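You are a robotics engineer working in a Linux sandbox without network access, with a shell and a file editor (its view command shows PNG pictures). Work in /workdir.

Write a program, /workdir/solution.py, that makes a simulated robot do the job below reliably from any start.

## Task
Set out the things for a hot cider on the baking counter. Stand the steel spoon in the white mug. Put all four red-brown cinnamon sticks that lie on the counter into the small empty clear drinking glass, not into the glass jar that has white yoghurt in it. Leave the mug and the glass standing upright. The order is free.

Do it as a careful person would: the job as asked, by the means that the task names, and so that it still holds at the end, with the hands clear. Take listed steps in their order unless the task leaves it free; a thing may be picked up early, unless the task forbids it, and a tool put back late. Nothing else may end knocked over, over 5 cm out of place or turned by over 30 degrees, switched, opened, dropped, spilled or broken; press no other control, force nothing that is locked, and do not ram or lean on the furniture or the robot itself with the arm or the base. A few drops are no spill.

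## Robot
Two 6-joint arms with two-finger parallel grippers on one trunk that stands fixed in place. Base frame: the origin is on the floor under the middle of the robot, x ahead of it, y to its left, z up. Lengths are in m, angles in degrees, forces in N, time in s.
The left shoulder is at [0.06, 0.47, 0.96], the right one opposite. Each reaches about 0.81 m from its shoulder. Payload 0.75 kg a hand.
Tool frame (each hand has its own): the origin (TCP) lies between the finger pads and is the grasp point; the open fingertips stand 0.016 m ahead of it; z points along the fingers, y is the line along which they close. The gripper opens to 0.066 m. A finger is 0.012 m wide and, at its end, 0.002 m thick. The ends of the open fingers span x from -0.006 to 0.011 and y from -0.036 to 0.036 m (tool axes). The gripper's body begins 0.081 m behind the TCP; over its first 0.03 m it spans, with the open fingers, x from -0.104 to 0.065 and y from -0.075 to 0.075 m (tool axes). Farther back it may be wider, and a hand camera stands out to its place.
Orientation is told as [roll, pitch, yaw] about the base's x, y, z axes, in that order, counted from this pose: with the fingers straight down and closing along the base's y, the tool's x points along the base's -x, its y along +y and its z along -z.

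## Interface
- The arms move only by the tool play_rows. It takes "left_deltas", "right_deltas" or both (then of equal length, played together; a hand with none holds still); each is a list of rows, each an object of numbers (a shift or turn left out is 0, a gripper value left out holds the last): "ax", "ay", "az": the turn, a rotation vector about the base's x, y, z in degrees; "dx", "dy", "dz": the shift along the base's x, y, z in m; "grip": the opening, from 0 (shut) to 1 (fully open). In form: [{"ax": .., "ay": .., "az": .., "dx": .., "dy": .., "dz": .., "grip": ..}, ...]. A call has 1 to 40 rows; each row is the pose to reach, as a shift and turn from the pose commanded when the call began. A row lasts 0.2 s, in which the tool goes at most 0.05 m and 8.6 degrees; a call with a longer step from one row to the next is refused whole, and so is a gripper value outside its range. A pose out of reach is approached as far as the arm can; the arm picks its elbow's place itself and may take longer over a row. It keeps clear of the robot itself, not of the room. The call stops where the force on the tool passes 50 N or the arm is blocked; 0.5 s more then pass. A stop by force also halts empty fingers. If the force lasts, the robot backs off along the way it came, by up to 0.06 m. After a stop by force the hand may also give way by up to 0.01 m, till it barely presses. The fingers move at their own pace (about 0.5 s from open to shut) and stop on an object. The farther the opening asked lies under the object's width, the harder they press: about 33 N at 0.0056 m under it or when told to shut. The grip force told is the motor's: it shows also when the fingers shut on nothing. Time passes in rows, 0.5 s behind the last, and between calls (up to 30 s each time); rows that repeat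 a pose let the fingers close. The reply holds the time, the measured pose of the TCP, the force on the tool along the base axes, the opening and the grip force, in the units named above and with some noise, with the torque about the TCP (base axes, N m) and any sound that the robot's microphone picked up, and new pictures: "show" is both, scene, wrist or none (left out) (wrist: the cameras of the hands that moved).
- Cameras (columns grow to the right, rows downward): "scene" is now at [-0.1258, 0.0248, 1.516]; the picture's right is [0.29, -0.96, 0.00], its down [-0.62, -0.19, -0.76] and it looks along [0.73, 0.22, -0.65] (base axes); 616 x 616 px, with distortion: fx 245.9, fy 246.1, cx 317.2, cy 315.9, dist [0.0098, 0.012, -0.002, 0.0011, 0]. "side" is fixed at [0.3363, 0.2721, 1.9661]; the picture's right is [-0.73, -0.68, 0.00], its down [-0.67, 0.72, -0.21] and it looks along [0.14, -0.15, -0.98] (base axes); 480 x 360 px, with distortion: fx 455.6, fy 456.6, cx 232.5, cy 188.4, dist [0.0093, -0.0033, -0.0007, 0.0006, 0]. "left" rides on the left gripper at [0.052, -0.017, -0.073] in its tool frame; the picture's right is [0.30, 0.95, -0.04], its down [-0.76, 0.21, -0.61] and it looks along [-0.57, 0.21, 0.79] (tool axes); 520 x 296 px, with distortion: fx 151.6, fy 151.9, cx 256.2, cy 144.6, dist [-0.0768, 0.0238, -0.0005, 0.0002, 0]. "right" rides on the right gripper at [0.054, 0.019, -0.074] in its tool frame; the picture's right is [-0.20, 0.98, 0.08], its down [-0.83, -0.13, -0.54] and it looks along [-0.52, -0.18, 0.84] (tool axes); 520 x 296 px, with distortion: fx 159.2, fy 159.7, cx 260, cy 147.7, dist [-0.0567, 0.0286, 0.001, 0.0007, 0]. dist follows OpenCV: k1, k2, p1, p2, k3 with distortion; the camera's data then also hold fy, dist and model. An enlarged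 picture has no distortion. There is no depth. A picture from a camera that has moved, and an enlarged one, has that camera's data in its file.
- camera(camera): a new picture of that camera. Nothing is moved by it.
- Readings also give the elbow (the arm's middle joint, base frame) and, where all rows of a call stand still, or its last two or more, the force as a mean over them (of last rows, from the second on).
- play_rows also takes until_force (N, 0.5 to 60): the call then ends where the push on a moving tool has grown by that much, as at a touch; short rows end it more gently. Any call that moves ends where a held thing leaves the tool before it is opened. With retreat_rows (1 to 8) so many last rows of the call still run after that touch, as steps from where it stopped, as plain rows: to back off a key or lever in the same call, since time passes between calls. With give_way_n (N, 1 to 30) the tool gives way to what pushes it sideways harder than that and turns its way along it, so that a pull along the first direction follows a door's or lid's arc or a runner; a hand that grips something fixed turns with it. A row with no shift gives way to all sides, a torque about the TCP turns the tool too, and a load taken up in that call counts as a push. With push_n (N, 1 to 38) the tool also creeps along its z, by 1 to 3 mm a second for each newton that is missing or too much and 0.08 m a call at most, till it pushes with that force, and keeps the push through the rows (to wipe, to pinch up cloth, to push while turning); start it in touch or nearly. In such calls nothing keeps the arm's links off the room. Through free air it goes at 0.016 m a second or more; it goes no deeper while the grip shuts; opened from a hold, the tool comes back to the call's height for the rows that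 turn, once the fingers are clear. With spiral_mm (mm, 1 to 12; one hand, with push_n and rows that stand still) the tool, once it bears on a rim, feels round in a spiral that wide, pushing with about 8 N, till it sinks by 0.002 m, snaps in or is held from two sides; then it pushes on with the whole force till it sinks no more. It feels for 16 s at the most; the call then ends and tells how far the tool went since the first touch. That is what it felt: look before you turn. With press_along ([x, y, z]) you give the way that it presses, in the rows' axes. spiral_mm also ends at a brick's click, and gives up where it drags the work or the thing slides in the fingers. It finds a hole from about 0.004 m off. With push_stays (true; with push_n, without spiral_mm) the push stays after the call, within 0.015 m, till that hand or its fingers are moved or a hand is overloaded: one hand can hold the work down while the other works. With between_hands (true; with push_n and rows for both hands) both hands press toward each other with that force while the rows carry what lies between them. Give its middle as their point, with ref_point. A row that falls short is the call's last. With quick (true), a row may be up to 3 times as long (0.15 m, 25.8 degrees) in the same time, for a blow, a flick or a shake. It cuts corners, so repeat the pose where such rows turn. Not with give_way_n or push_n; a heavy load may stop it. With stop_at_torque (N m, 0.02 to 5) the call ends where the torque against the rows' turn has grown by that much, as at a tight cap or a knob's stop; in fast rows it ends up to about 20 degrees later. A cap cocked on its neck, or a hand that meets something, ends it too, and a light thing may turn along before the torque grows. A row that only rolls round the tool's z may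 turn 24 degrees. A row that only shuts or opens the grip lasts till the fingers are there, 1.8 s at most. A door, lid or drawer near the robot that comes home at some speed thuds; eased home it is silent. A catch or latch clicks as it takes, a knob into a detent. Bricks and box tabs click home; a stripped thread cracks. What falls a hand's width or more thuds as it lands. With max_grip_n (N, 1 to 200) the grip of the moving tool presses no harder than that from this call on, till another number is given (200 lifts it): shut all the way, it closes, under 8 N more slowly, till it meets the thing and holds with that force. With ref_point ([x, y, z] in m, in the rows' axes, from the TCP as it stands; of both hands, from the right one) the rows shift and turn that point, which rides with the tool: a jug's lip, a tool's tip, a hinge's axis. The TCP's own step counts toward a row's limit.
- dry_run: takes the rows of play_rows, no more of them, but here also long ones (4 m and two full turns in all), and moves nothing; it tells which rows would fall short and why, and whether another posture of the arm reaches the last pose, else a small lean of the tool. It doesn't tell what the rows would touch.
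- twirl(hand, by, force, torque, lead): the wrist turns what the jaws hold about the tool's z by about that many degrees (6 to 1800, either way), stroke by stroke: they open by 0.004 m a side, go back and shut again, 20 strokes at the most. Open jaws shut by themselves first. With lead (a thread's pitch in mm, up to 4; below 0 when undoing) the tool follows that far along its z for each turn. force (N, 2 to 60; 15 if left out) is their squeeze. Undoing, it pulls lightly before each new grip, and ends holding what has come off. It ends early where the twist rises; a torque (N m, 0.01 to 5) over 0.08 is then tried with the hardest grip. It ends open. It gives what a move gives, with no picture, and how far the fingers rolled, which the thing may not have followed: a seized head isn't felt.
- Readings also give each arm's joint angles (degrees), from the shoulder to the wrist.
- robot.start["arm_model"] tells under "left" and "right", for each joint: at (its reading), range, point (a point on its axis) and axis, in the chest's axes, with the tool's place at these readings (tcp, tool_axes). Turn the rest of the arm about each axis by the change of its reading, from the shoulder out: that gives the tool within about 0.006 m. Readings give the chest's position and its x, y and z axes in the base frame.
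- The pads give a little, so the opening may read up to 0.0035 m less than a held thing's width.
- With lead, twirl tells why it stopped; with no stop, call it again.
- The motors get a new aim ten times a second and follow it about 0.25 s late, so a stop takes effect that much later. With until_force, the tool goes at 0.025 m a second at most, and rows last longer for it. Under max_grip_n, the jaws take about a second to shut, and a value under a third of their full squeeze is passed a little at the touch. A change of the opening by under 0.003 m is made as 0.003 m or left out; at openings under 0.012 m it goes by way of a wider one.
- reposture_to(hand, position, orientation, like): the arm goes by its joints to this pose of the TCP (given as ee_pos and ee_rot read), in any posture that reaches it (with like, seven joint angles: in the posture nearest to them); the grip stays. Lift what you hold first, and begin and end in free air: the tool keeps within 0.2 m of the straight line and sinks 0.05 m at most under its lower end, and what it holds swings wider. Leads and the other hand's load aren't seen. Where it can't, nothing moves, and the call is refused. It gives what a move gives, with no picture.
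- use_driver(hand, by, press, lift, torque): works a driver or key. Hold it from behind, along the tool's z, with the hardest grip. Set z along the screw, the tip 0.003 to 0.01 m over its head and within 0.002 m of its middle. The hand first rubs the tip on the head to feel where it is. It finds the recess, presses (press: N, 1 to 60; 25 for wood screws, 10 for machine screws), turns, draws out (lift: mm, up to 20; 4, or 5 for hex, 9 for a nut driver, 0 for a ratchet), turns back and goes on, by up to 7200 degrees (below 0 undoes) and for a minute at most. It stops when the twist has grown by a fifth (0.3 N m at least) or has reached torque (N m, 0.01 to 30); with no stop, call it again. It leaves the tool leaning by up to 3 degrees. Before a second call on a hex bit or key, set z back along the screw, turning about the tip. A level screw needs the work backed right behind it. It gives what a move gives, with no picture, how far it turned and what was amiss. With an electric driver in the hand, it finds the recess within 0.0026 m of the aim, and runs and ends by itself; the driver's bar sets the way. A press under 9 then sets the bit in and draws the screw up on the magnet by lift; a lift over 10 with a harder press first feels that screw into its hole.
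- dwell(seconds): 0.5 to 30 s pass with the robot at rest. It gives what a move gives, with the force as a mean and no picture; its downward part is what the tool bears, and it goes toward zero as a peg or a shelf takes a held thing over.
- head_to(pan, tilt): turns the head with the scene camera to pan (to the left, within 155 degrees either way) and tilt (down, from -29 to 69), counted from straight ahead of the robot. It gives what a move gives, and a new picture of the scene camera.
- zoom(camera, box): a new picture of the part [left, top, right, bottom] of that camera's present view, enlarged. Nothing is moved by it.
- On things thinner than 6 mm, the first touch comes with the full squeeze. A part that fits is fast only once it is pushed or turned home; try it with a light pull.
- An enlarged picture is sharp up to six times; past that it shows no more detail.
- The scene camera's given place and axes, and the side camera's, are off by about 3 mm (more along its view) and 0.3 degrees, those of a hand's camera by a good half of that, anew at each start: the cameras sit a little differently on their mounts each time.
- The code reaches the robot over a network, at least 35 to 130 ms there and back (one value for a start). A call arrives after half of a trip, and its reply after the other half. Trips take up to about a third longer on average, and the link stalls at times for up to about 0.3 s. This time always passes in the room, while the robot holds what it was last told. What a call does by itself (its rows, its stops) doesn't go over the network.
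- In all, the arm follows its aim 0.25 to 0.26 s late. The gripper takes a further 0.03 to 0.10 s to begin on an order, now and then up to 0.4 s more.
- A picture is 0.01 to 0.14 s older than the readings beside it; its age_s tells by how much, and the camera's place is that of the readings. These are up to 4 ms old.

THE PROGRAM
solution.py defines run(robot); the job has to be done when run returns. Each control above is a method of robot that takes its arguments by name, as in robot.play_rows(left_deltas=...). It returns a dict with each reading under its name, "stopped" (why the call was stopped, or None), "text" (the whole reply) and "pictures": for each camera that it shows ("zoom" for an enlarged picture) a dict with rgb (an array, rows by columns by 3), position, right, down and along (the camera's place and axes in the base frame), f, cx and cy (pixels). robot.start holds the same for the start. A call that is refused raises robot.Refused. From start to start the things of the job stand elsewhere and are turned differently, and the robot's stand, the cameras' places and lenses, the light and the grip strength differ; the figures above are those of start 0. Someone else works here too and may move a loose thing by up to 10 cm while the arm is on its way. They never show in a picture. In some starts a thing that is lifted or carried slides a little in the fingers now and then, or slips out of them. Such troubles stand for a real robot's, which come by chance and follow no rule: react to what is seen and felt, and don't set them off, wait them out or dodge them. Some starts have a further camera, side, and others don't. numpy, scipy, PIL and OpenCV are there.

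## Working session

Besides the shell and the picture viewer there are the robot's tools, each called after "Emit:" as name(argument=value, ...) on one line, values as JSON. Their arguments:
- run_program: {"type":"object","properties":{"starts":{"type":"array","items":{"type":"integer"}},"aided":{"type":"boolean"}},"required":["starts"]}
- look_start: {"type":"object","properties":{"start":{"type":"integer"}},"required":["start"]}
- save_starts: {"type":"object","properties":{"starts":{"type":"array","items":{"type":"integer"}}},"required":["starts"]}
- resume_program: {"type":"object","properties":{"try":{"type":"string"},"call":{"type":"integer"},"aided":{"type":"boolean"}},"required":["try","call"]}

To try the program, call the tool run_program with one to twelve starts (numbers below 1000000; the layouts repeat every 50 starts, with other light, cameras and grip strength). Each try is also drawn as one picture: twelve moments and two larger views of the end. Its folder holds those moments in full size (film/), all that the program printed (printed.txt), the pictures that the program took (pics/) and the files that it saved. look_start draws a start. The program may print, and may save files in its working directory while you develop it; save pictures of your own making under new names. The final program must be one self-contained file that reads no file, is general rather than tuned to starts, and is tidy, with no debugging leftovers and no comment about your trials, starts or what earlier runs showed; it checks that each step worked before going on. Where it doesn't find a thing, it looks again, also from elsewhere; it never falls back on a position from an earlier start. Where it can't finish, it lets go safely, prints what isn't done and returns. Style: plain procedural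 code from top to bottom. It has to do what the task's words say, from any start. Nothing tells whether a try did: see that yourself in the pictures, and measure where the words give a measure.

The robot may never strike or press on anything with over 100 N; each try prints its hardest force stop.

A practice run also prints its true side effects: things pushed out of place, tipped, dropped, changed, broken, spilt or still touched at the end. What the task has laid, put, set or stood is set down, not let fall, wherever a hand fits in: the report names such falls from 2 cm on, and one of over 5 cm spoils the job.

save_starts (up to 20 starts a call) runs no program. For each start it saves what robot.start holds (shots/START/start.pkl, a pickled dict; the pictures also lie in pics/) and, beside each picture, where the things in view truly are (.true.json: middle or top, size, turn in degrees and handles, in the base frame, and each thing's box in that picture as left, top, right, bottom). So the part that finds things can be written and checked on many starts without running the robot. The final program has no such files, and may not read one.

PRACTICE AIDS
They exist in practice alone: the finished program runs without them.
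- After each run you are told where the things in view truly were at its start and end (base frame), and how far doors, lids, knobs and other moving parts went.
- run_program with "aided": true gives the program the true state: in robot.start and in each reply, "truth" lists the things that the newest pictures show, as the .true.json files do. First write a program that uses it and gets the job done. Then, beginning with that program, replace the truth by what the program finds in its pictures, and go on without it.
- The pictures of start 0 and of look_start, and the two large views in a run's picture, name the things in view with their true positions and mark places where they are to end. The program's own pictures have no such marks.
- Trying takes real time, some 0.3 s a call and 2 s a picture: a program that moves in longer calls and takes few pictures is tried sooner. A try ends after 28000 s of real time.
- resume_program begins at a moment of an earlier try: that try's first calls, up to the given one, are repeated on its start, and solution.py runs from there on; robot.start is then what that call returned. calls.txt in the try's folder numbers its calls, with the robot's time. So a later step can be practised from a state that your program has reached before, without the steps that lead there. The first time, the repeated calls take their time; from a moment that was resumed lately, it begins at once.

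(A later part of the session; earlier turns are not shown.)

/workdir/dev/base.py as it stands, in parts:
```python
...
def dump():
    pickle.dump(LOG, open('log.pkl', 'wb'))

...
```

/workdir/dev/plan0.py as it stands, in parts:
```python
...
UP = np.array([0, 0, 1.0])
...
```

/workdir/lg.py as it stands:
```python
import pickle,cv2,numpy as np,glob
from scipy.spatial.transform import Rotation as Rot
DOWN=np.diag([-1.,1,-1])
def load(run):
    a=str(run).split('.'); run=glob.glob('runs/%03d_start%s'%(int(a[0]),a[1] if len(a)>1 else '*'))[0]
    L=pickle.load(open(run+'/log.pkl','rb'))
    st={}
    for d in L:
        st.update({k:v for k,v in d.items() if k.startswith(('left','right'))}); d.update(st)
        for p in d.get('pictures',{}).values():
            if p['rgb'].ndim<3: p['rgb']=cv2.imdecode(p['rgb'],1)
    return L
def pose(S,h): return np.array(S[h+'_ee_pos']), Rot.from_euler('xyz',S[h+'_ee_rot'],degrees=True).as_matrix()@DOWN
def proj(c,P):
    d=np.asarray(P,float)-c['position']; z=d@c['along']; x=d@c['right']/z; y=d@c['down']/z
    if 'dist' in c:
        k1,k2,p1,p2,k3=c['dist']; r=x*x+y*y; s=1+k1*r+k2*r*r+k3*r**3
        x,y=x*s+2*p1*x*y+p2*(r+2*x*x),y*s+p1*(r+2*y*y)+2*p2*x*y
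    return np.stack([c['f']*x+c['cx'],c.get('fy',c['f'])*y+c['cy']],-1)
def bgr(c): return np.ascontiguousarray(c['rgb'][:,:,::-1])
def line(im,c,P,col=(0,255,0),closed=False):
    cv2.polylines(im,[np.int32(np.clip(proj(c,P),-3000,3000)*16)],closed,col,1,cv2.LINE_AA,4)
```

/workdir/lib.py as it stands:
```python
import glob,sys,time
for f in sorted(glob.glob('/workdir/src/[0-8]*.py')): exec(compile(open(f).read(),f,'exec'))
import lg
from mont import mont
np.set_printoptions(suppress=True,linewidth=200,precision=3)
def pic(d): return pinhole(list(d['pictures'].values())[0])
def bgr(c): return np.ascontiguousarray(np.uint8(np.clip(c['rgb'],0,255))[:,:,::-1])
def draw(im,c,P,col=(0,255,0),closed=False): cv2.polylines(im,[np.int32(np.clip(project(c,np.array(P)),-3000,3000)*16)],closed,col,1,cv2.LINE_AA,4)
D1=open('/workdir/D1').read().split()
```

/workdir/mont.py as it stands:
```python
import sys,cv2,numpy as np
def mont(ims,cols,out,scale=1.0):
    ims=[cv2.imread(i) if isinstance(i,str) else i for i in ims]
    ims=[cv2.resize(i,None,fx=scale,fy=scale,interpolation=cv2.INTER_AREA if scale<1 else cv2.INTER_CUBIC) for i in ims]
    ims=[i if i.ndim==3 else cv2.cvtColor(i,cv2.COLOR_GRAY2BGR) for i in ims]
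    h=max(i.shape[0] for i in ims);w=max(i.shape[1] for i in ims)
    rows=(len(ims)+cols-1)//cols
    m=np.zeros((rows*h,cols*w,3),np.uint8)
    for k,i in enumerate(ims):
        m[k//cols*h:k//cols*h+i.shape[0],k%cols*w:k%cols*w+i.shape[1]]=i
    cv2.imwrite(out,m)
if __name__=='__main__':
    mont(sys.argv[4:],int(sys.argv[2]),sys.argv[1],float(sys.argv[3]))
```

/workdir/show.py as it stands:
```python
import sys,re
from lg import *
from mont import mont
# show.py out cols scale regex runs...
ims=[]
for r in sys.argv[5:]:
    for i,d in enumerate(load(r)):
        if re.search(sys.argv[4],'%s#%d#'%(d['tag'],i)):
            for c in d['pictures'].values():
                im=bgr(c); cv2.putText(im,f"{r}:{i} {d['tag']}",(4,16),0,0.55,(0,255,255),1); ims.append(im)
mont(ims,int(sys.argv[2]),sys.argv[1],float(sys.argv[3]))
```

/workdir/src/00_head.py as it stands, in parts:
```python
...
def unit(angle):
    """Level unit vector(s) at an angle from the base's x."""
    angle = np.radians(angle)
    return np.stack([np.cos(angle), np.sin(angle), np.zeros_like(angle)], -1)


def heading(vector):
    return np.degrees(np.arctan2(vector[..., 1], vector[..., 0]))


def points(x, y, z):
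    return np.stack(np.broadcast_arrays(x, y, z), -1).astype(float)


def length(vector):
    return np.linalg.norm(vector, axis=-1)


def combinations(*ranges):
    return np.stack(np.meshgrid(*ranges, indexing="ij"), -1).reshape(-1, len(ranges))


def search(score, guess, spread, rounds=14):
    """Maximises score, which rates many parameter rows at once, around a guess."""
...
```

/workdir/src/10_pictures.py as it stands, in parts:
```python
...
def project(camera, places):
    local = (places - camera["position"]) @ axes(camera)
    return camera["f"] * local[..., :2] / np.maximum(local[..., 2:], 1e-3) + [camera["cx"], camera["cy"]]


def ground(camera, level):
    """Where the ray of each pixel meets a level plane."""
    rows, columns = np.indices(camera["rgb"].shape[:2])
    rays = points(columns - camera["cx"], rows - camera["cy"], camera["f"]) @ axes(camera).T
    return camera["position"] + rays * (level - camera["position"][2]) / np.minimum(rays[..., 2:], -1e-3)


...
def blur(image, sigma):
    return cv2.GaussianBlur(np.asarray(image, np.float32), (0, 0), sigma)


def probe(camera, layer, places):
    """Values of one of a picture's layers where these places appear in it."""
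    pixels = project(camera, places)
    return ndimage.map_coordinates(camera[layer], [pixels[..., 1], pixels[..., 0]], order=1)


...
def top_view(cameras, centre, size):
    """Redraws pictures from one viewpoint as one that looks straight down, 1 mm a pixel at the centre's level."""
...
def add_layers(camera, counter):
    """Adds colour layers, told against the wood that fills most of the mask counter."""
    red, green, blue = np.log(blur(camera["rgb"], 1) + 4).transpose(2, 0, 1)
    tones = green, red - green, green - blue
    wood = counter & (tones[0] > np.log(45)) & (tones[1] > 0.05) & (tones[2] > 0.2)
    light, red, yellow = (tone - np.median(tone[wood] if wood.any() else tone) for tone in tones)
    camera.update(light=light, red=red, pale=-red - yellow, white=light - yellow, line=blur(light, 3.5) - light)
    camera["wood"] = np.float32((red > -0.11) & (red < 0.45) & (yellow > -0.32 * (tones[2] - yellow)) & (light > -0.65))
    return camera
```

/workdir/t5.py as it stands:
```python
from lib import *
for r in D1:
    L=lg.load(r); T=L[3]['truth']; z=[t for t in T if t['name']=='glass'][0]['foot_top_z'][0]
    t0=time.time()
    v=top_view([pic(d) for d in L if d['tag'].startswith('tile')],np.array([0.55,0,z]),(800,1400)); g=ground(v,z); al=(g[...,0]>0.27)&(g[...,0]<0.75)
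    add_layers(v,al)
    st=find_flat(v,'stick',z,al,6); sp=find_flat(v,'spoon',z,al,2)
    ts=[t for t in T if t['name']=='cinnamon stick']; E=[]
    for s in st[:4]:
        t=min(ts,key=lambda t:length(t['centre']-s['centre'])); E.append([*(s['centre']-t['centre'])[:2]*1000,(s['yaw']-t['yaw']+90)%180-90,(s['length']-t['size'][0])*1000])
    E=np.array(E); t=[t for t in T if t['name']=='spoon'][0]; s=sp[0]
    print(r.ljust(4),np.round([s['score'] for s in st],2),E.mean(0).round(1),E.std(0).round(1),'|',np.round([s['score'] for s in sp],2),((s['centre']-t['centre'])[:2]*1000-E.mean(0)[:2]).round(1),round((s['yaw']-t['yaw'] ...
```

```bash
cd /workdir && cat > src/20_find.py <<'E'


# ---------------------------------------------------------------- finding things

# Outlines of the flat things: share of the length, share of the width, height, and the outward direction.
OUTLINES = {
    "stick": np.array([[u, side / 2, 0.005, 0, side] for u in np.linspace(-0.42, 0.42, 9) for side in (-1, 1)]
                      + [[end / 2, v, 0.005, end, 0] for v in (-0.2, 0, 0.2) for end in (-1, 1)]),
    "spoon": np.array([[u, side * (0.115 - 0.16 * u), 0.0015, 0, side]
                       for u in np.linspace(-0.47, 0.15, 11) for side in (-1, 1)]
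                      + [[-0.5, v, 0.0015, -1, 0] for v in (-0.1, 0, 0.1)]
                      + [[0.345 + 0.155 * x, y / 2, 0.007, x, y] for x, y, _ in unit(np.linspace(-140, 140, 15))]),
}
USUAL_SIZES = {"stick": np.array([0.074, 0.014]), "spoon": np.array([0.187, 0.04]),
               "glass": np.array([0.0315, 0.091]), "mug": np.array([0.04, 0.1])}
FLAT_LAYERS = {"stick": "red", "spoon": "pale"}


def edge(camera, layer, places, outward, reach, full):
    """How clearly a layer drops across an outline, from -1 to 1."""
    drop = probe(camera, layer, places - reach * outward) - probe(camera, layer, places + reach * outward)
    return np.tanh(drop / full).mean(-1)


def flat_outline(kind, floor, rows):
    """Outline points and outward directions for rows of x, y, yaw, length and width."""
    u, v, height, out_u, out_v = OUTLINES[kind].T[..., None]
    x, y, yaw, long, wide = rows.T[..., None]
    along, across = unit(yaw), unit(yaw + 90)
    places = points(x, y, floor) + along * u * long[..., None] + across * v * wide[..., None] + UP * height
    return places, along * out_u + across * out_v


def find_flat(view, kind, floor, allowed, count):
    """The best matches for a stick or the spoon that lies within the mask allowed of a top view."""
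    layer, size = FLAT_LAYERS[kind], USUAL_SIZES[kind]
    seeds = ground(view, floor + 0.004)[::3, ::3][(allowed & (view[layer] - blur(view[layer], 12) > 0.06))[::3, ::3]]
    yaws = np.arange(0, 180, 10) if kind == "stick" else np.arange(0, 360, 4)
    rows = np.column_stack([np.repeat(seeds[:, :2], len(yaws), 0), np.tile(yaws, len(seeds)),
                            np.tile(size, (len(seeds) * len(yaws), 1))])
    for share in (-0.33, 0.33, -0.17, 0.17):
        rows = rows[probe(view, layer, points(*rows.T[:2], floor + 0.004) + unit(rows[:, 2]) * share * size[0]) > 0.1]

    def rate(rows, reach):
        places, outward = flat_outline(kind, floor, rows)
        on_wood = np.minimum(probe(view, "wood", places + 0.009 * outward).mean(-1) / 0.6, 1)
        odd_size = np.maximum(abs(rows[:, 3:] / size - 1) - [0.14, 0.4], 0).sum(-1)
        return edge(view, layer, places, outward, reach, 0.25) * on_wood - 2 * odd_size

    scores, found = rate(rows, 0.004), []
    while len(found) < count and len(rows) and scores.max() > 0.35:
        fit, score = search(lambda tries: rate(tries, 0.0018), rows[scores.argmax()], [0.003, 0.003, 3, 0.005, 0.002])
        centre = points(*fit[:2], floor)
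        ray = centre - view["position"]
        end_face = 0.006 * abs(ray @ unit(fit[2]) / ray[2]) - 0.001 if kind == "stick" else 0
        found.append({"kind": kind, "centre": centre, "yaw": fit[2], "length": fit[3] - end_face, "fit": fit,
                      "score": score})
        gap = points(*rows.T[:2], floor) - centre
        others = (abs(gap @ unit(fit[2])) > 0.6 * size[0]) | (abs(gap @ unit(fit[2] + 90)) > 0.65 * size[1])
        others[scores.argmax()] = False
        rows, scores = rows[others], scores[others]
    return sorted(found, key=lambda thing: -thing["score"])
E
python3 t5.py; python3 show.py v/m1.png 5 0.5 '^(glass|mug)#' 5.0 5.3 5.6 5.9 5.11 5.13 5.14 5.16 5.17 4
```

```text
4    [0.8  0.79 0.77 0.75 0.44 0.32] [-0.4 -0.8  0.2  0.8] [0.2 0.2 0.6 0.5] | [0.88 0.44] [ 0.3 -1. ] 0.6 0.8 2.0s
5.0  [0.88 0.85 0.83 0.81 0.8  0.67] [35.9 54.  13.2 -1.9] [49.7 87.2 22.7  2.7] | [0.88 0.42] [-30.9 -52.4] 0.2 0.9 3.3s
5.1  [0.8  0.8  0.74 0.71 0.54 0.45] [-2.5  1.3  0.9  0.4] [0.3 0.5 0.4 0.4] | [0.96 0.49] [ 1.1 -0.8] 0.6 1.3 2.1s
5.3  [0.85 0.84 0.83 0.76 0.4  0.32] [-1.   6.3  0.1  0.7] [0.3 0.3 0.6 0.4] | [0.87 0.41] [ 0.4 -1.2] 0.3 -0.5 1.8s
5.6  [0.85 0.82 0.82 0.81 0.51 0.5 ] [ 1.2 -5.6 -0.1 -0. ] [0.4 0.8 0.4 0.8] | [0.93 0.57] [ 1.8 -2.7] 0.4 1.5 1.8s
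5.8  [0.87 0.87 0.83 0.82 0.56 0.43] [-2.  -2.3 -0.1  0.5] [0.4 0.5 0.4 0.7] | [0.86 0.41] [-0.9 -1. ] -0.2 1.0 1.5s
5.9  [0.84 0.83 0.83 0.78 0.42 0.32] [-2.5  1.9  0.1  0. ] [0.4 0.4 0.4 0.3] | [0.89 0.38] [1.1 0. ] 0.0 -0.4 2.0s
5.10 [0.88 0.85 0.85 0.81 0.52 0.5 ] [-3.7  4.8 -0.  -0.3] [0.3 0.5 0.5 0.7] | [0.9  0.62] [-0.  -1.1] -0.2 1.1 2.5s
5.11 [0.85 0.84 0.81 0.66 0.53 0.53] [ 5.7 -3.9 -0.1 -1.2] [0.4 0.3 0.5 0.4] | [0.95 0.47] [0.7 0.2] 0.2 -0.2 2.3s
5.13 [0.83 0.82 0.81 0.8  0.5  0.37] [ 4.4 -0.9 -0.3  0.4] [0.5 0.3 0.2 0.6] | [0.84 0.43] [-0.4 -1.1] -0.8 0.8 1.5s
5.14 [0.83 0.83 0.83 0.82] [ 3.3  1.9  0.1 -0.9] [0.3 0.5 0.5 0.7] | [0.79 0.4 ] [-0.2  0.5] -0.2 -1.7 1.8s
5.16 [0.8  0.79 0.77 0.77 0.39] [-0.  -0.1  0.1 -0. ] [0.3 0.4 0.4 0.7] | [0.85 0.41] [0.3 0.5] 0.6 -0.3 1.7s
5.17 [0.72 0.68 0.66 0.63 0.48 0.47] [-2.6 -1.3  0.  -0.5] [0.5 0.1 0.2 0.1] | [0.86 0.42] [ 0.5 -0.5] 0.2 0.3 2.0s
```

View /workdir/v/m1.png

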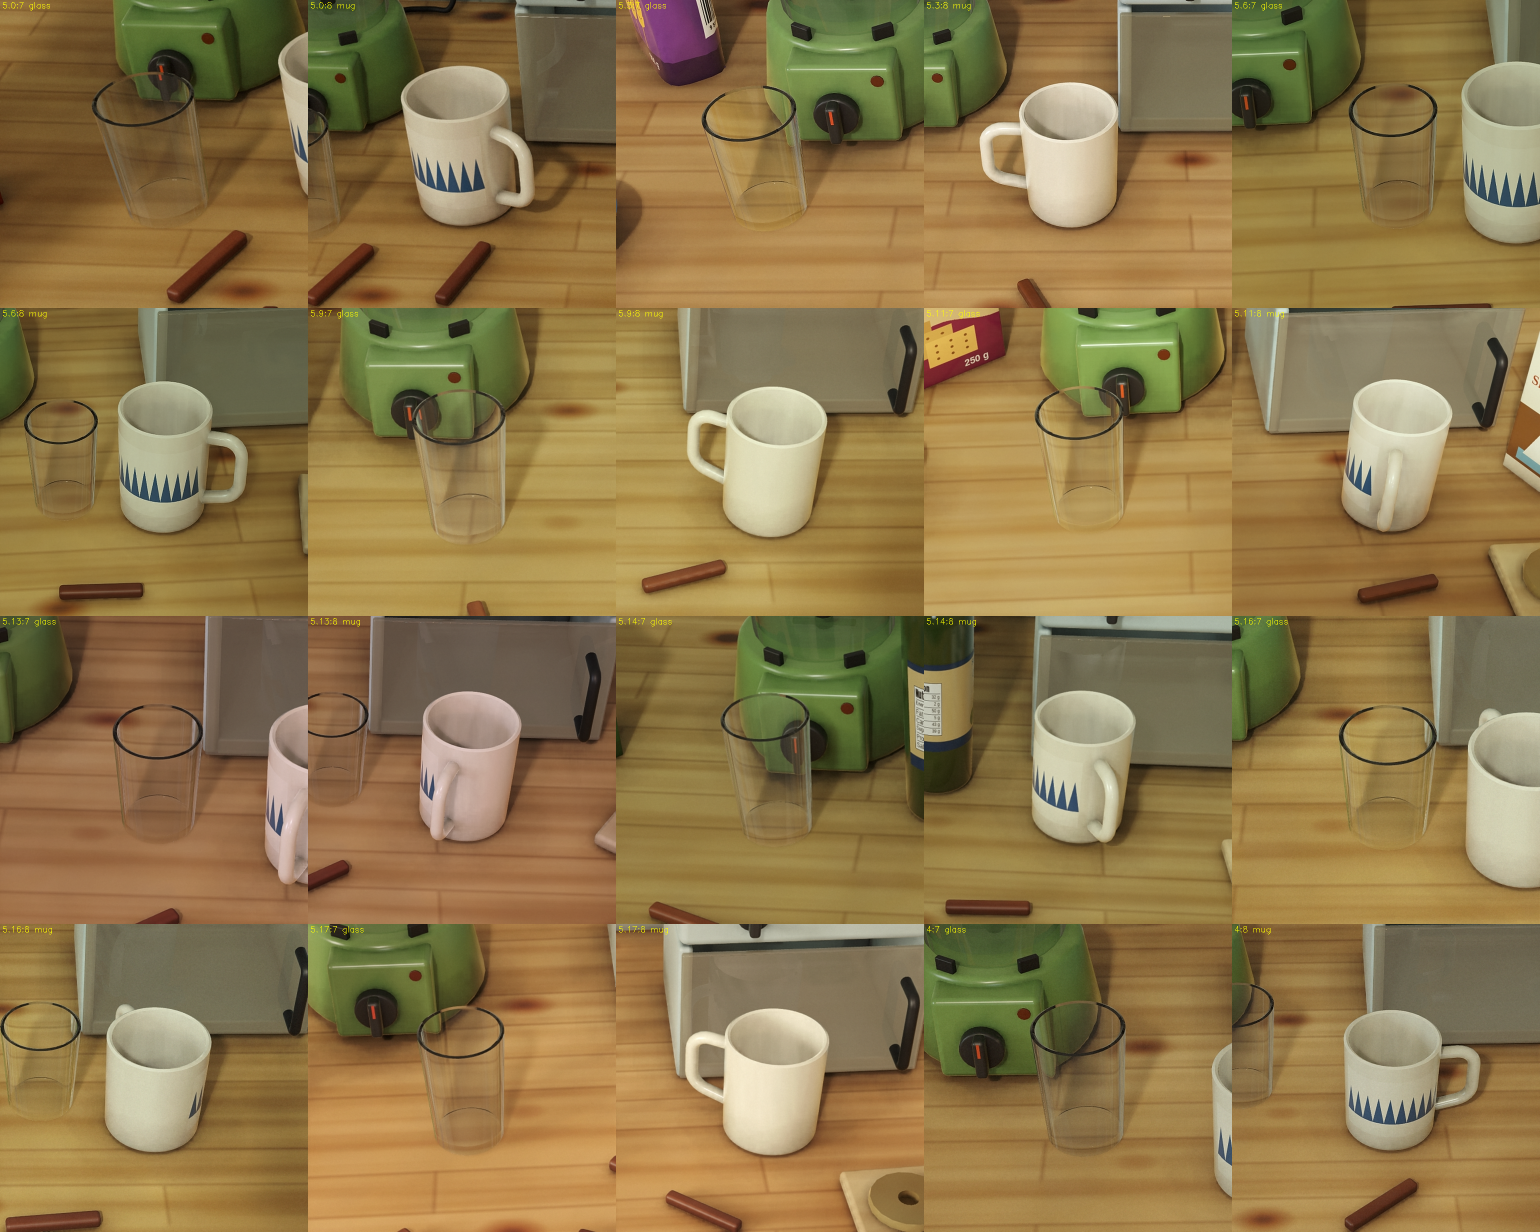

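```bash
cd /workdir && python3 - <<'E'
s=open('src/10_pictures.py').read()
s=s.replace('''white=light - yellow, line=blur(light, 3.5) - light)
''','''white=light - yellow)
    camera["line"] = cv2.morphologyEx(light, cv2.MORPH_BLACKHAT, cv2.getStructuringElement(cv2.MORPH_ELLIPSE, (11, 11)))
''')
open('src/10_pictures.py','w').write(s)
E
cat > t6.py <<'E'
from lib import *
ims=[]
for r in D1:
    L=lg.load(r); T=L[3]['truth']; G=[t for t in T if t['name']=='glass'][0]; z=G['foot_top_z'][0]
    v=top_view([pic(d) for d in L if d['tag'].startswith('tile')],np.array([0.55,0,z]),(800,1400)); g=ground(v,z); al=(g[...,0]>0.27)&(g[...,0]<0.75)&(abs(g[...,1])<0.4)
    add_layers(v,al)
    st=find_flat(v,'stick',z,al,5); ts=[t for t in T if t['name']=='cinnamon stick']
    off=np.median([s['centre']-min(ts,key=lambda t:length(t['centre']-s['centre']))['centre'] for s in st[:4]],0)*[1,1,0]
    M=min((t for t in T if t['name']=='mug'),key=lambda t:abs(t['centre'][1])); mc=np.array(M['centre'])-unit(M['yaw'])*(M['size'][0]-M['size'][1])/2
    import pickle
    pickle.dump(dict(z=z,off=off,glass=np.r_[(G['centre']+off)[:2],(G['size'][0]+G['size'][1])/4,G['size'][2]],mug=np.r_[(mc+off)[:2],M['size'][1]/2,M['size'][2]],handle=M['yaw'],tiles=[pic(d) for d in L if d['tag'].startswith('tile')],zoom={k:pic([d for d in L if d['tag']==k][0]) for k in('glass','mug')}),open(f'v/ves{r}.pkl','wb'))
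E
python3 t6.py; cat > t7.py <<'E'
from lib import *; import pickle
ims=[]
for r in D1[:12:3]:
    D=pickle.load(open(f'v/ves{r}.pkl','rb')); z=D['z']
    for k in('glass','mug'):
        c=D['zoom'][k]; im=bgr(c); x,y,R,H=D[k]
        for sh,hh in ([(1,H),(0.8,0)] if k=='glass' else [(1,H),(1,0)]):
            for P in points(x,y,z+hh)+unit(np.arange(0,360,10))*R*sh: cv2.circle(im,np.int32(project(c,P)),1,(0,0,255),-1)
        ims.append(im[100:520,130:490])
mont(ims,4,'v/m1.png',1.1)
E
python3 t7.py
```

```text
(no output)
```

View /workdir/v/m1.png

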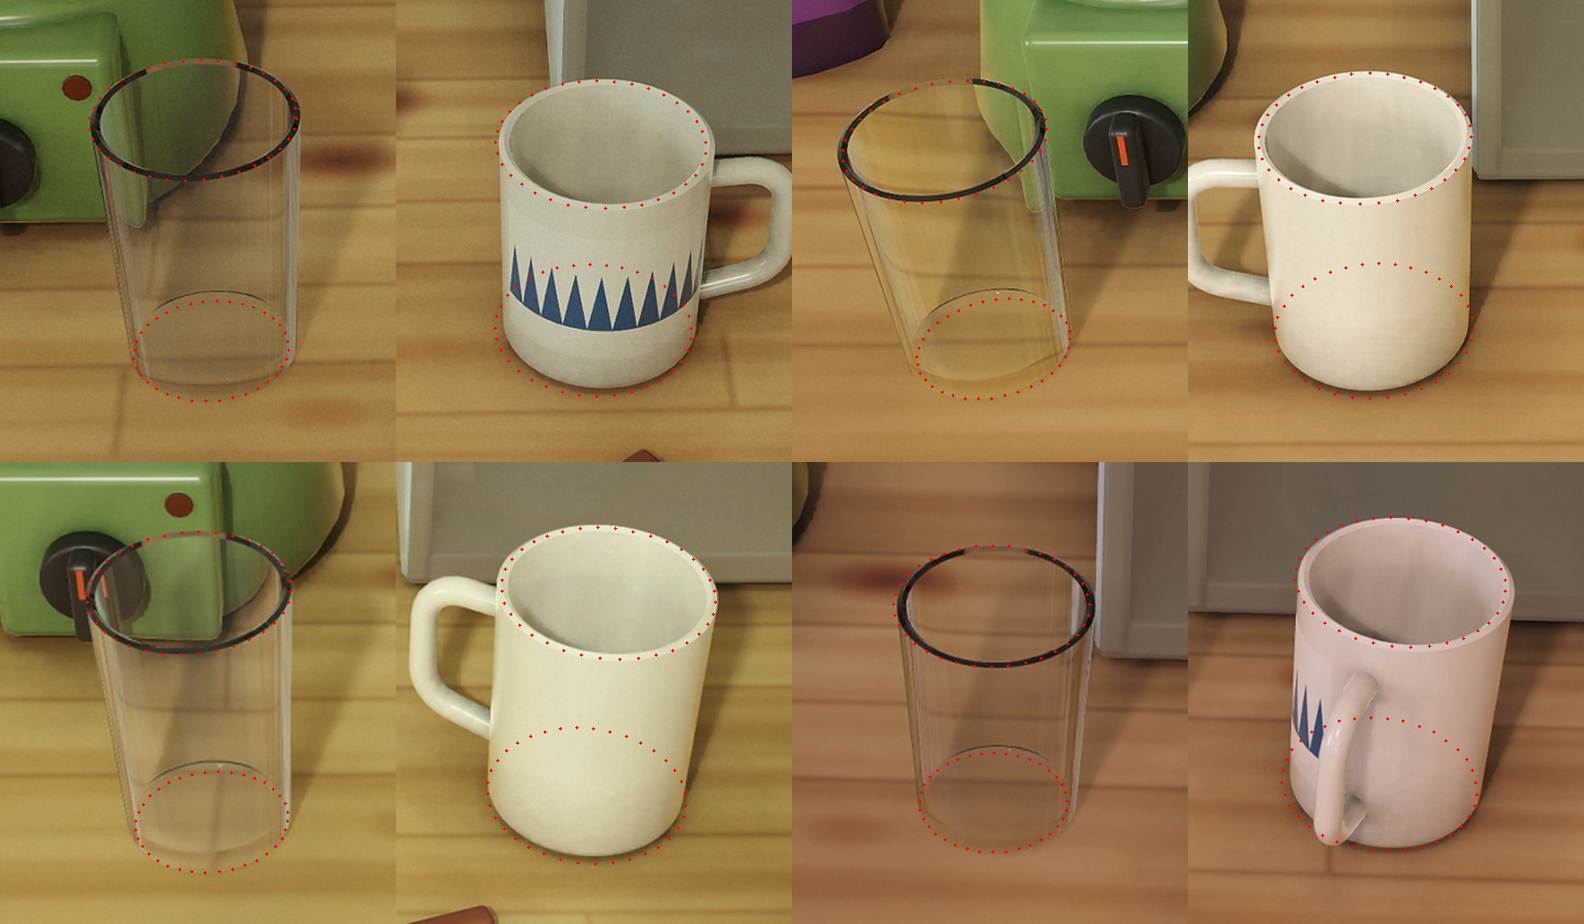

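```bash
cd /workdir && cat >> src/20_find.py <<'E'


def on_vessel(camera, floor, rows, angles, widths, heights):
    """Points and outward directions on vessels (rows of x, y, radius, height); angle 0 faces the camera."""
    x, y, radius, height = rows.T[..., None]
    outward = unit(heading(camera["position"] - points(x, y, 0)) + angles)
    return points(x, y, floor + height * heights) + outward * (radius * widths)[..., None], outward


def rim_score(camera, kind, floor, rows, reach):
    """The glass's rim shows as a dark line, the mug's as a bright band."""
    if kind == "glass":
        rim, _ = on_vessel(camera, floor, rows, np.linspace(-150, 150, 26), 0.965, 1)
        return np.tanh(probe(camera, "line" if reach < 0.002 else "near line", rim) / 0.5).mean(-1)
    angles = np.arange(0, 360, 20)
    outside = edge(camera, "white", *on_vessel(camera, floor, rows, angles[5:14], 1, 1), reach, 0.25)
    return 0.3 * outside - 0.7 * edge(camera, "light", *on_vessel(camera, floor, rows, angles, 0.89, 1), reach, 0.15)


def vessel_score(camera, kind, floor, rows, reach):
    """Rates the rim, the sides and the foot of the glass or the mug."""
    sides, levels, front = np.repeat([-90, 90], 5), np.tile(np.linspace(0.15, 0.85, 5), 2), np.linspace(-75, 75, 11)
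    rim = rim_score(camera, kind, floor, rows, reach)
    if kind == "glass":
        walls = edge(camera, "white", *on_vessel(camera, floor, rows, sides, 0.86 + 0.14 * levels, levels), reach, 0.15)
        foot = edge(camera, "pale", *on_vessel(camera, floor, rows, front, 0.85, 0.02), 1.5 * reach, 0.1)
        bottom = probe(camera, "line", on_vessel(camera, floor, rows, 180 + front / 2, 0.76, 0.07)[0])
        filled = probe(camera, "white", on_vessel(camera, floor, rows, front, 0.5, 0.1)[0]) > 0.55
        return 0.6 * rim + 0.15 * walls + 0.12 * foot + 0.13 * np.tanh(bottom / 0.2).mean(-1) - 0.3 * filled.mean(-1)
    walls = edge(camera, "white", *on_vessel(camera, floor, rows, sides, 1, levels), reach, 0.3)
    foot = edge(camera, "white", *on_vessel(camera, floor, rows, front, 1, 0.06), reach, 0.5)
    body = probe(camera, "white", on_vessel(camera, floor, rows, front, 1, np.resize([0.75, 0.15, 0.9], 11))[0])
    return (0.5 * rim + 0.2 * walls + 0.3 * foot) * np.clip(body / 0.5, 0, 1).mean(-1)


def find_vessel(view, kind, floor, allowed, size=None):
    """The best match for the glass or the mug that stands within the mask allowed; size fixes radius and height."""
    known = size is not None
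    size = size if known else USUAL_SIZES[kind]
    spots = ground(view, floor)[::4, ::4][allowed[::4, ::4]]
    rows = np.vstack([np.column_stack([spots[:, :2], np.tile(size * scale, (len(spots), 1))])
                      for scale in ([1] if known else [0.94, 1, 1.06])])
    near_rim = on_vessel(view, floor, rows, np.array([-50, 0, 50]), 0.965, 1)[0]
    rows = rows[np.argsort(-np.median(probe(view, "near line" if kind == "glass" else "white", near_rim), 1))[:25000]]
    scores, fits = vessel_score(view, kind, floor, rows, 0.004), []
    for _ in range(5):
        guess = rows[scores.argmax()]
        spread = [0.004, 0.003, 0, 0] if known else [0.004, 0.003, 0.0015, 0.004]
        fits.append(search(lambda tries: vessel_score(view, kind, floor, tries, 0.0015)
                           - 2 * np.maximum(abs(tries[:, 2:] / size - 1) - 0.13, 0).sum(-1), guess, spread))
        scores[length(rows[:, :2] - guess[:2]) < 0.007] = -1
    fit, score = max(fits, key=lambda result: result[1])
    return {"kind": kind, "centre": points(*fit[:2], floor), "size": fit[2:], "score": score}
E
python3 - <<'E'
s=open('/workdir/src/10_pictures.py').read()
s=s.replace('''    camera["wood"] =''','''    camera["near line"] = blur(cv2.dilate(camera["line"], np.ones((3, 3))), 1)
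    camera["wood"] =''')
open('/workdir/src/10_pictures.py','w').write(s)
E
cat > t7.py <<'E'
from lib import *; import pickle
for r in D1:
    D=pickle.load(open(f'v/ves{r}.pkl','rb')); z=D['z']; t0=time.time()
    v=top_view(D['tiles'],np.array([0.55,0,z]),(800,1400)); g=ground(v,z); al=(g[...,0]>0.27)&(g[...,0]<0.8)
    add_layers(v,al); o=[]
    for k in('glass','mug'):
        f=find_vessel(v,k,z,al); f2=find_vessel(v,k,z,al&(length(g-f['centre'])>0.04))
        c=top_view([D['zoom'][k]],f['centre']+unit(heading(f['centre']-v['position']))*0.06,(320,260)); add_layers(c,np.ones((320,260),bool))
        f3=find_vessel(c,k,z,length(ground(c,z)-f['centre'])<0.02)
        o+=[k,'%.2f %.2f'%(f['score'],f2['score']),((np.r_[f['centre'][:2],f['size']]-D[k])*1000).round(0),'%.2f'%f3['score'],((np.r_[f3['centre'][:2],f3['size']]-D[k])*1000).round(0)]
    print(r.ljust(4),*o,'%.1fs'%(time.time()-t0))
E
python3 t7.py
```

```text
4    glass 0.73 0.43 [-0. -0.  0.  1.] 0.74 [-1. -1.  0.  1.] mug 0.71 0.29 [ 1. -2.  1.  0.] 0.68 [ 1. -2.  1. -0.] 3.5s
5.0  glass 0.62 0.42 [-0.  0.  0.  0.] 0.68 [-1. -0.  0.  0.] mug 0.63 0.30 [-3. -2.  1.  2.] 0.58 [-3. -2.  1. -0.] 3.4s
5.1  glass 0.83 0.33 [ 1.  0. -0.  1.] 0.82 [-0. -0. -0.  1.] mug 0.78 0.28 [1. 0. 1. 1.] 0.76 [0. 0. 1. 1.] 3.4s
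5.3  glass 0.76 0.35 [ 9.  4.  0. -6.] 0.74 [ 9.  4.  0. -6.] mug 0.72 0.28 [0. 1. 0. 1.] 0.70 [0. 1. 0. 1.] 3.4s
5.6  glass 0.78 0.43 [-0. -0.  0.  1.] 0.78 [-1. -0.  0.  1.] mug 0.75 0.33 [ 0. -0.  0.  1.] 0.73 [ 0. -1.  1.  1.] 3.3s
5.8  glass 0.68 0.39 [ 8.  3.  1. -6.] 0.68 [ 7.  3.  1. -6.] mug 0.68 0.29 [ 0. -2.  1.  2.] 0.66 [ 0. -2.  1.  2.] 3.4s
5.9  glass 0.64 0.33 [-0.  1. -0.  1.] 0.70 [-1.  0. -0.  1.] mug 0.70 0.28 [0. 1. 1. 0.] 0.68 [0. 1. 1. 0.] 3.3s
5.10 glass 0.67 0.32 [-1. -0. -0.  1.] 0.71 [-2. -0. -0.  1.] mug 0.74 0.40 [-3.  2.  0.  2.] 0.72 [-3.  2. -0.  2.] 3.3s
5.11 glass 0.63 0.30 [ 6.  1.  0. -4.] 0.66 [ 6.  1.  0. -5.] mug 0.60 0.35 [-2.  1.  1.  1.] 0.65 [-2.  1.  1.  0.] 3.5s
5.13 glass 0.61 0.43 [ 7. -2.  0. -6.] 0.63 [ 7. -2.  0. -6.] mug 0.72 0.53 [-2. -1.  0.  2.] 0.71 [-3. -1.  0.  2.] 3.4s
5.14 glass 0.58 0.37 [ 9.  2.  0. -7.] 0.68 [10.  2.  0. -8.] mug 0.71 0.28 [-5.  1.  0.  1.] 0.70 [-4.  0.  0. -0.] 3.6s
5.16 glass 0.70 0.29 [-1.  0. -0.  0.] 0.72 [-1.  0. -0.  0.] mug 0.72 0.32 [ 0.  1.  1. -0.] 0.69 [ 0.  1.  1. -0.] 3.4s
5.17 glass 0.61 0.33 [11.  1.  0. -7.] 0.65 [10.  0.  0. -7.] mug 0.68 0.25 [0. 2. 1. 1.] 0.68 [1. 2. 0. 1.] 3.4s
```

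```bash
cd /workdir && python3 - <<'E'
s=open('src/20_find.py').read()
old=s[s.index('        foot = edge(camera, "pale"'):s.index('    walls = edge(camera, "white", *on_vessel(camera, floor, rows, sides, 1')]
new='''        foot = edge(camera, "pale", *on_vessel(camera, floor, rows, front, 0.85, 0.045), 0.005, 0.1)
        arc, outward = on_vessel(camera, floor, rows, np.linspace(135, 225, 13), 0.76, 0.07)
        beside = np.minimum(probe(camera, "light", arc + 0.003 * outward), probe(camera, "light", arc - 0.003 * outward))
        bottom = np.tanh((beside - probe(camera, "light", arc)) / 0.06).mean(-1) * (reach < 0.002)
        filled = probe(camera, "white", on_vessel(camera, floor, rows, front, 0.5, 0.1)[0]) > 0.55
        return 0.6 * rim + 0.15 * walls + 0.12 * foot + 0.13 * np.maximum(bottom, 0) - 0.3 * filled.mean(-1)
'''
open('src/20_find.py','w').write(s.replace(old,new))
E
python3 t7.py | cut -c1-75
```

```text
4    glass 0.77 0.37 [ 1. -0. -0. -0.] 0.78 [ 0. -1. -0. -0.] mug 0.71 0.29
5.0  glass 0.62 0.37 [ 5.  2.  0. -3.] 0.66 [ 4.  2.  0. -3.] mug 0.63 0.30
5.1  glass 0.87 0.33 [ 1.  0. -0.  1.] 0.87 [ 0. -0. -0.  1.] mug 0.78 0.28
5.3  glass 0.74 0.35 [ 7.  3.  0. -4.] 0.72 [ 5.  3.  0. -3.] mug 0.72 0.28
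5.6  glass 0.83 0.40 [-0. -0.  0.  1.] 0.83 [-1. -0.  0.  1.] mug 0.75 0.33
5.8  glass 0.70 0.35 [ 2.  1.  0. -1.] 0.69 [ 1.  1. -0. -1.] mug 0.68 0.29
5.9  glass 0.68 0.27 [-0.  1. -0.  1.] 0.73 [-0.  1. -0.  1.] mug 0.70 0.28
5.10 glass 0.64 0.33 [-6.  1. -0.  5.] 0.70 [-1. -0. -0.  1.] mug 0.74 0.40
5.11 glass 0.62 0.31 [ 5.  1.  0. -4.] 0.65 [-0.  0. -0. -0.] mug 0.60 0.35
5.13 glass 0.62 0.37 [ 7. -2.  0. -5.] 0.63 [ 7. -2.  0. -6.] mug 0.72 0.53
5.14 glass 0.59 0.34 [ 4.  1. -0. -4.] 0.69 [ 4.  0. -0. -4.] mug 0.71 0.28
5.16 glass 0.68 0.24 [ 1.  0. -0. -1.] 0.69 [-1.  0. -1.  0.] mug 0.72 0.32
5.17 glass 0.61 0.28 [11.  1.  1. -8.] 0.67 [-0. -1. -0.  0.] mug 0.68 0.25
```

```bash
cd /workdir && cat > t8.py <<'E'
from lib import *; import pickle
for r in D1:
    D=pickle.load(open(f'v/ves{r}.pkl','rb')); z=D['z']; k='glass'; C=points(*D[k][:2],z); eye=D['zoom'][k]['position']
    c=top_view([D['zoom'][k]],C+unit(heading(C-eye))*0.06,(320,260)); add_layers(c,np.ones((320,260),bool))
    f=find_vessel(c,k,z,length(ground(c,z)-C)<0.02)
    rim=f['centre']+UP*f['size'][1]; hs=np.arange(0.078,0.105,0.0003); sc=(eye[2]-z-hs)/(eye[2]-rim[2])
    rows=np.column_stack([(eye+(rim-eye)*sc[:,None])[:,:2],f['size'][0]*sc,hs])
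    o=[]
    zc=D['zoom'][k]; zc['g']=np.log(blur(zc['rgb'].mean(-1),0.6)+4)
    arc,out=on_vessel(zc,z,rows,np.linspace(140,220,33),0.76,0.07)
    b=np.tanh((np.minimum(probe(zc,'g',arc+0.002*out),probe(zc,'g',arc-0.002*out))-probe(zc,'g',arc))/0.08).mean(-1)
    i=b.argmax(); o+=['arc %.1f %.2f next %.2f'%((hs[i]-D[k][3])*1000,b[i],b[abs(hs-hs[i])>0.002].max())]
    b=edge(c,'pale',*on_vessel(c,z,rows,np.linspace(-70,70,21),0.85,0.045),0.003,0.15); i=b.argmax(); o+=['foot %.1f %.2f'%((hs[i]-D[k][3])*1000,b[i])]
    print(r.ljust(4),*o,D[k][2:]*1000,round(D[k][3]/D[k][2],2))
E
python3 t8.py
```

```text
4    arc 0.7 0.98 next 0.08 foot -3.5 0.44 [32.25 95.  ] 2.95
5.0  arc 0.9 0.58 next 0.02 foot -5.4 0.56 [34. 93.] 2.74
5.1  arc 0.9 1.00 next -0.01 foot 3.9 0.84 [33.5 96. ] 2.87
5.3  arc 0.8 0.91 next 0.06 foot -4.6 0.61 [31.5 88. ] 2.79
5.6  arc 0.9 1.00 next 0.12 foot 3.6 0.51 [30. 90.] 3.0
5.8  arc 0.4 0.83 next 0.03 foot -3.5 0.53 [33.5 89. ] 2.66
5.9  arc 0.6 0.99 next 0.08 foot 3.6 0.72 [31.75 96.  ] 3.02
5.10 arc 1.1 0.80 next 0.02 foot -4.6 0.66 [34. 85.] 2.5
5.11 arc 0.3 0.98 next 0.05 foot -3.0 0.55 [30.5 93. ] 3.05
5.13 arc 0.8 0.84 next 0.09 foot -3.4 0.28 [31.25 85.  ] 2.72
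5.14 arc -0.0 0.05 next -0.05 foot -5.4 0.53 [30.25 96.  ] 3.17
5.16 arc 0.5 0.65 next 0.21 foot 1.1 0.31 [34. 85.] 2.5
5.17 arc 0.7 0.97 next 0.10 foot -4.1 0.60 [30. 95.] 3.17
```

```bash
cd /workdir && python3 - <<'E'
s=open('src/20_find.py').read()
old=s[s.index('        foot = edge(camera, "pale"'):s.index('    walls = edge(camera, "white", *on_vessel(camera, floor, rows, sides, 1')]
new='''        foot = edge(camera, "pale", *on_vessel(camera, floor, rows, front, 0.85, 0.045), 0.005, 0.1)
        filled = probe(camera, "white", on_vessel(camera, floor, rows, front, 0.5, 0.1)[0]) > 0.55
        return 0.65 * rim + 0.2 * walls + 0.15 * foot - 0.3 * filled.mean(-1)
'''
s=s.replace(old,new)
s+='''

def measure_glass(camera, glass):
    """Slides the rim along its line of sight till the thin line round the glass's inner bottom fits as well."""
    eye, floor, rim = camera["position"], glass["centre"][2], glass["centre"] + UP * glass["size"][1]
    heights = np.arange(0.078, 0.106, 0.0003)
    scale = (eye[2] - floor - heights) / (eye[2] - rim[2])
    rows = np.column_stack([(eye + np.outer(scale, rim - eye))[:, :2], glass["size"][0] * scale, heights])
    camera["grey"] = np.log(blur(camera["rgb"].mean(-1), 0.6) + 4)
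    arc, outward = on_vessel(camera, floor, rows, np.linspace(140, 220, 49), 0.76, 0.062)
    beside = np.minimum(probe(camera, "grey", arc + 0.002 * outward), probe(camera, "grey", arc - 0.002 * outward))
    scores = np.tanh((beside - probe(camera, "grey", arc)) / 0.08).mean(-1) - ((heights - 0.091) / 0.03) ** 2
    best = rows[scores.argmax()]
    return dict(glass, centre=points(*best[:2], floor), size=best[2:])


def handle_of(mug, yaws):
    """Points along the mug's handle for each of these directions."""
    out, up = np.array([[1.3, 0.82], [1.65, 0.8], [1.85, 0.62], [1.85, 0.42], [1.65, 0.27], [1.3, 0.25]]).T[..., None]
    return mug["centre"] + unit(yaws)[..., None, :] * out * mug["size"][0] + UP * up * mug["size"][1]


def find_handle(view, mug):
    """The directions in which the mug's handle may point: those in which it would be seen white."""
    yaws = np.arange(0, 360, 5)
    white = np.clip(probe(view, "white", handle_of(mug, yaws)), 0, 0.8).mean(-1)
    abeam = abs(np.sin(np.radians(yaws - heading(mug["centre"] - view["position"])))) > 0.6
    if white[abeam].max() > 0.8 * white.max():
        return yaws[abeam][[white[abeam].argmax()]]
    return yaws[~abeam][::2]


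def find_front(view, floor):
    """For each pixel of the top view, how far behind the counter's front edge it lies."""
    rows, ys = combinations(np.arange(0.17, 0.56, 0.004), np.arange(-0.3, 0.3, 0.01)), np.linspace(-0.4, 0.4, 41)
    lines = points(rows[:, :1] + rows[:, 1:] * ys, ys, floor)
    scores = sum(edge(view, "wood", lines, unit(180), reach, 1) for reach in (0.005, 0.015, 0.06))
    offset, slope = rows[scores.argmax()]
    places = ground(view, floor)
    return places[..., 0] - offset - slope * places[..., 1] - 0.03


def disc(size):
    return cv2.getStructuringElement(cv2.MORPH_ELLIPSE, (size, size))


def bare_counter(view, behind):
    """The wood that hangs together with the counter's front, without things of a like colour."""
    sharp = sum(np.hypot(*np.gradient(blur(view[layer], 1))) / limit for layer, limit in (("light", 0.09), ("pale", 0.09)))
    plain = cv2.erode(np.uint8((blur(view["wood"], 1.5) > 0.5) & (sharp < 1) & (behind > -0.01)), disc(9))
    labels, count = ndimage.label(plain)
    keep = (np.bincount(labels.ravel()) > 20000) | (np.bincount(labels[behind < 0.02], minlength=count + 1) > 0)
    keep[0] = False
    return (cv2.dilate(np.uint8(keep[labels]), disc(11)) > 0) & (behind > 0)
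'''
open('src/20_find.py','w').write(s)
E
cat > t9.py <<'E'
from lib import *; import pickle
ims=[]
for r in D1[:12]:
    D=pickle.load(open(f'v/ves{r}.pkl','rb')); z=D['z']; t0=time.time()
    v=top_view(D['tiles'],np.array([0.55,0,z]),(800,1400)); g=ground(v,z); al=(g[...,0]>0.27)&(g[...,0]<0.8)
    add_layers(v,al); b=find_front(v,z); m=bare_counter(v,b); im=bgr(v); im[m]=im[m]*0.4+np.array([150,60,0])
    mug=dict(centre=points(*D['mug'][:2],z),size=D['mug'][2:]); h=find_handle(v,mug); print(r,len(h),np.abs((h-D['handle']+180)%360-180).min())
    ims.append(im[:700,100:1300])
mont(ims,3,'v/m1.png',0.44)
E
python3 t9.py
```

```text
4 1 2.0
5.0 1 1.0
5.1 15 1.0
5.3 1 2.0
5.6 1 0.0
5.8 15 30.0
5.9 1 2.0
5.10 1 3.0
5.11 15 1.0
5.13 15 0.0
5.14 14 5.0
5.16 15 1.0
```

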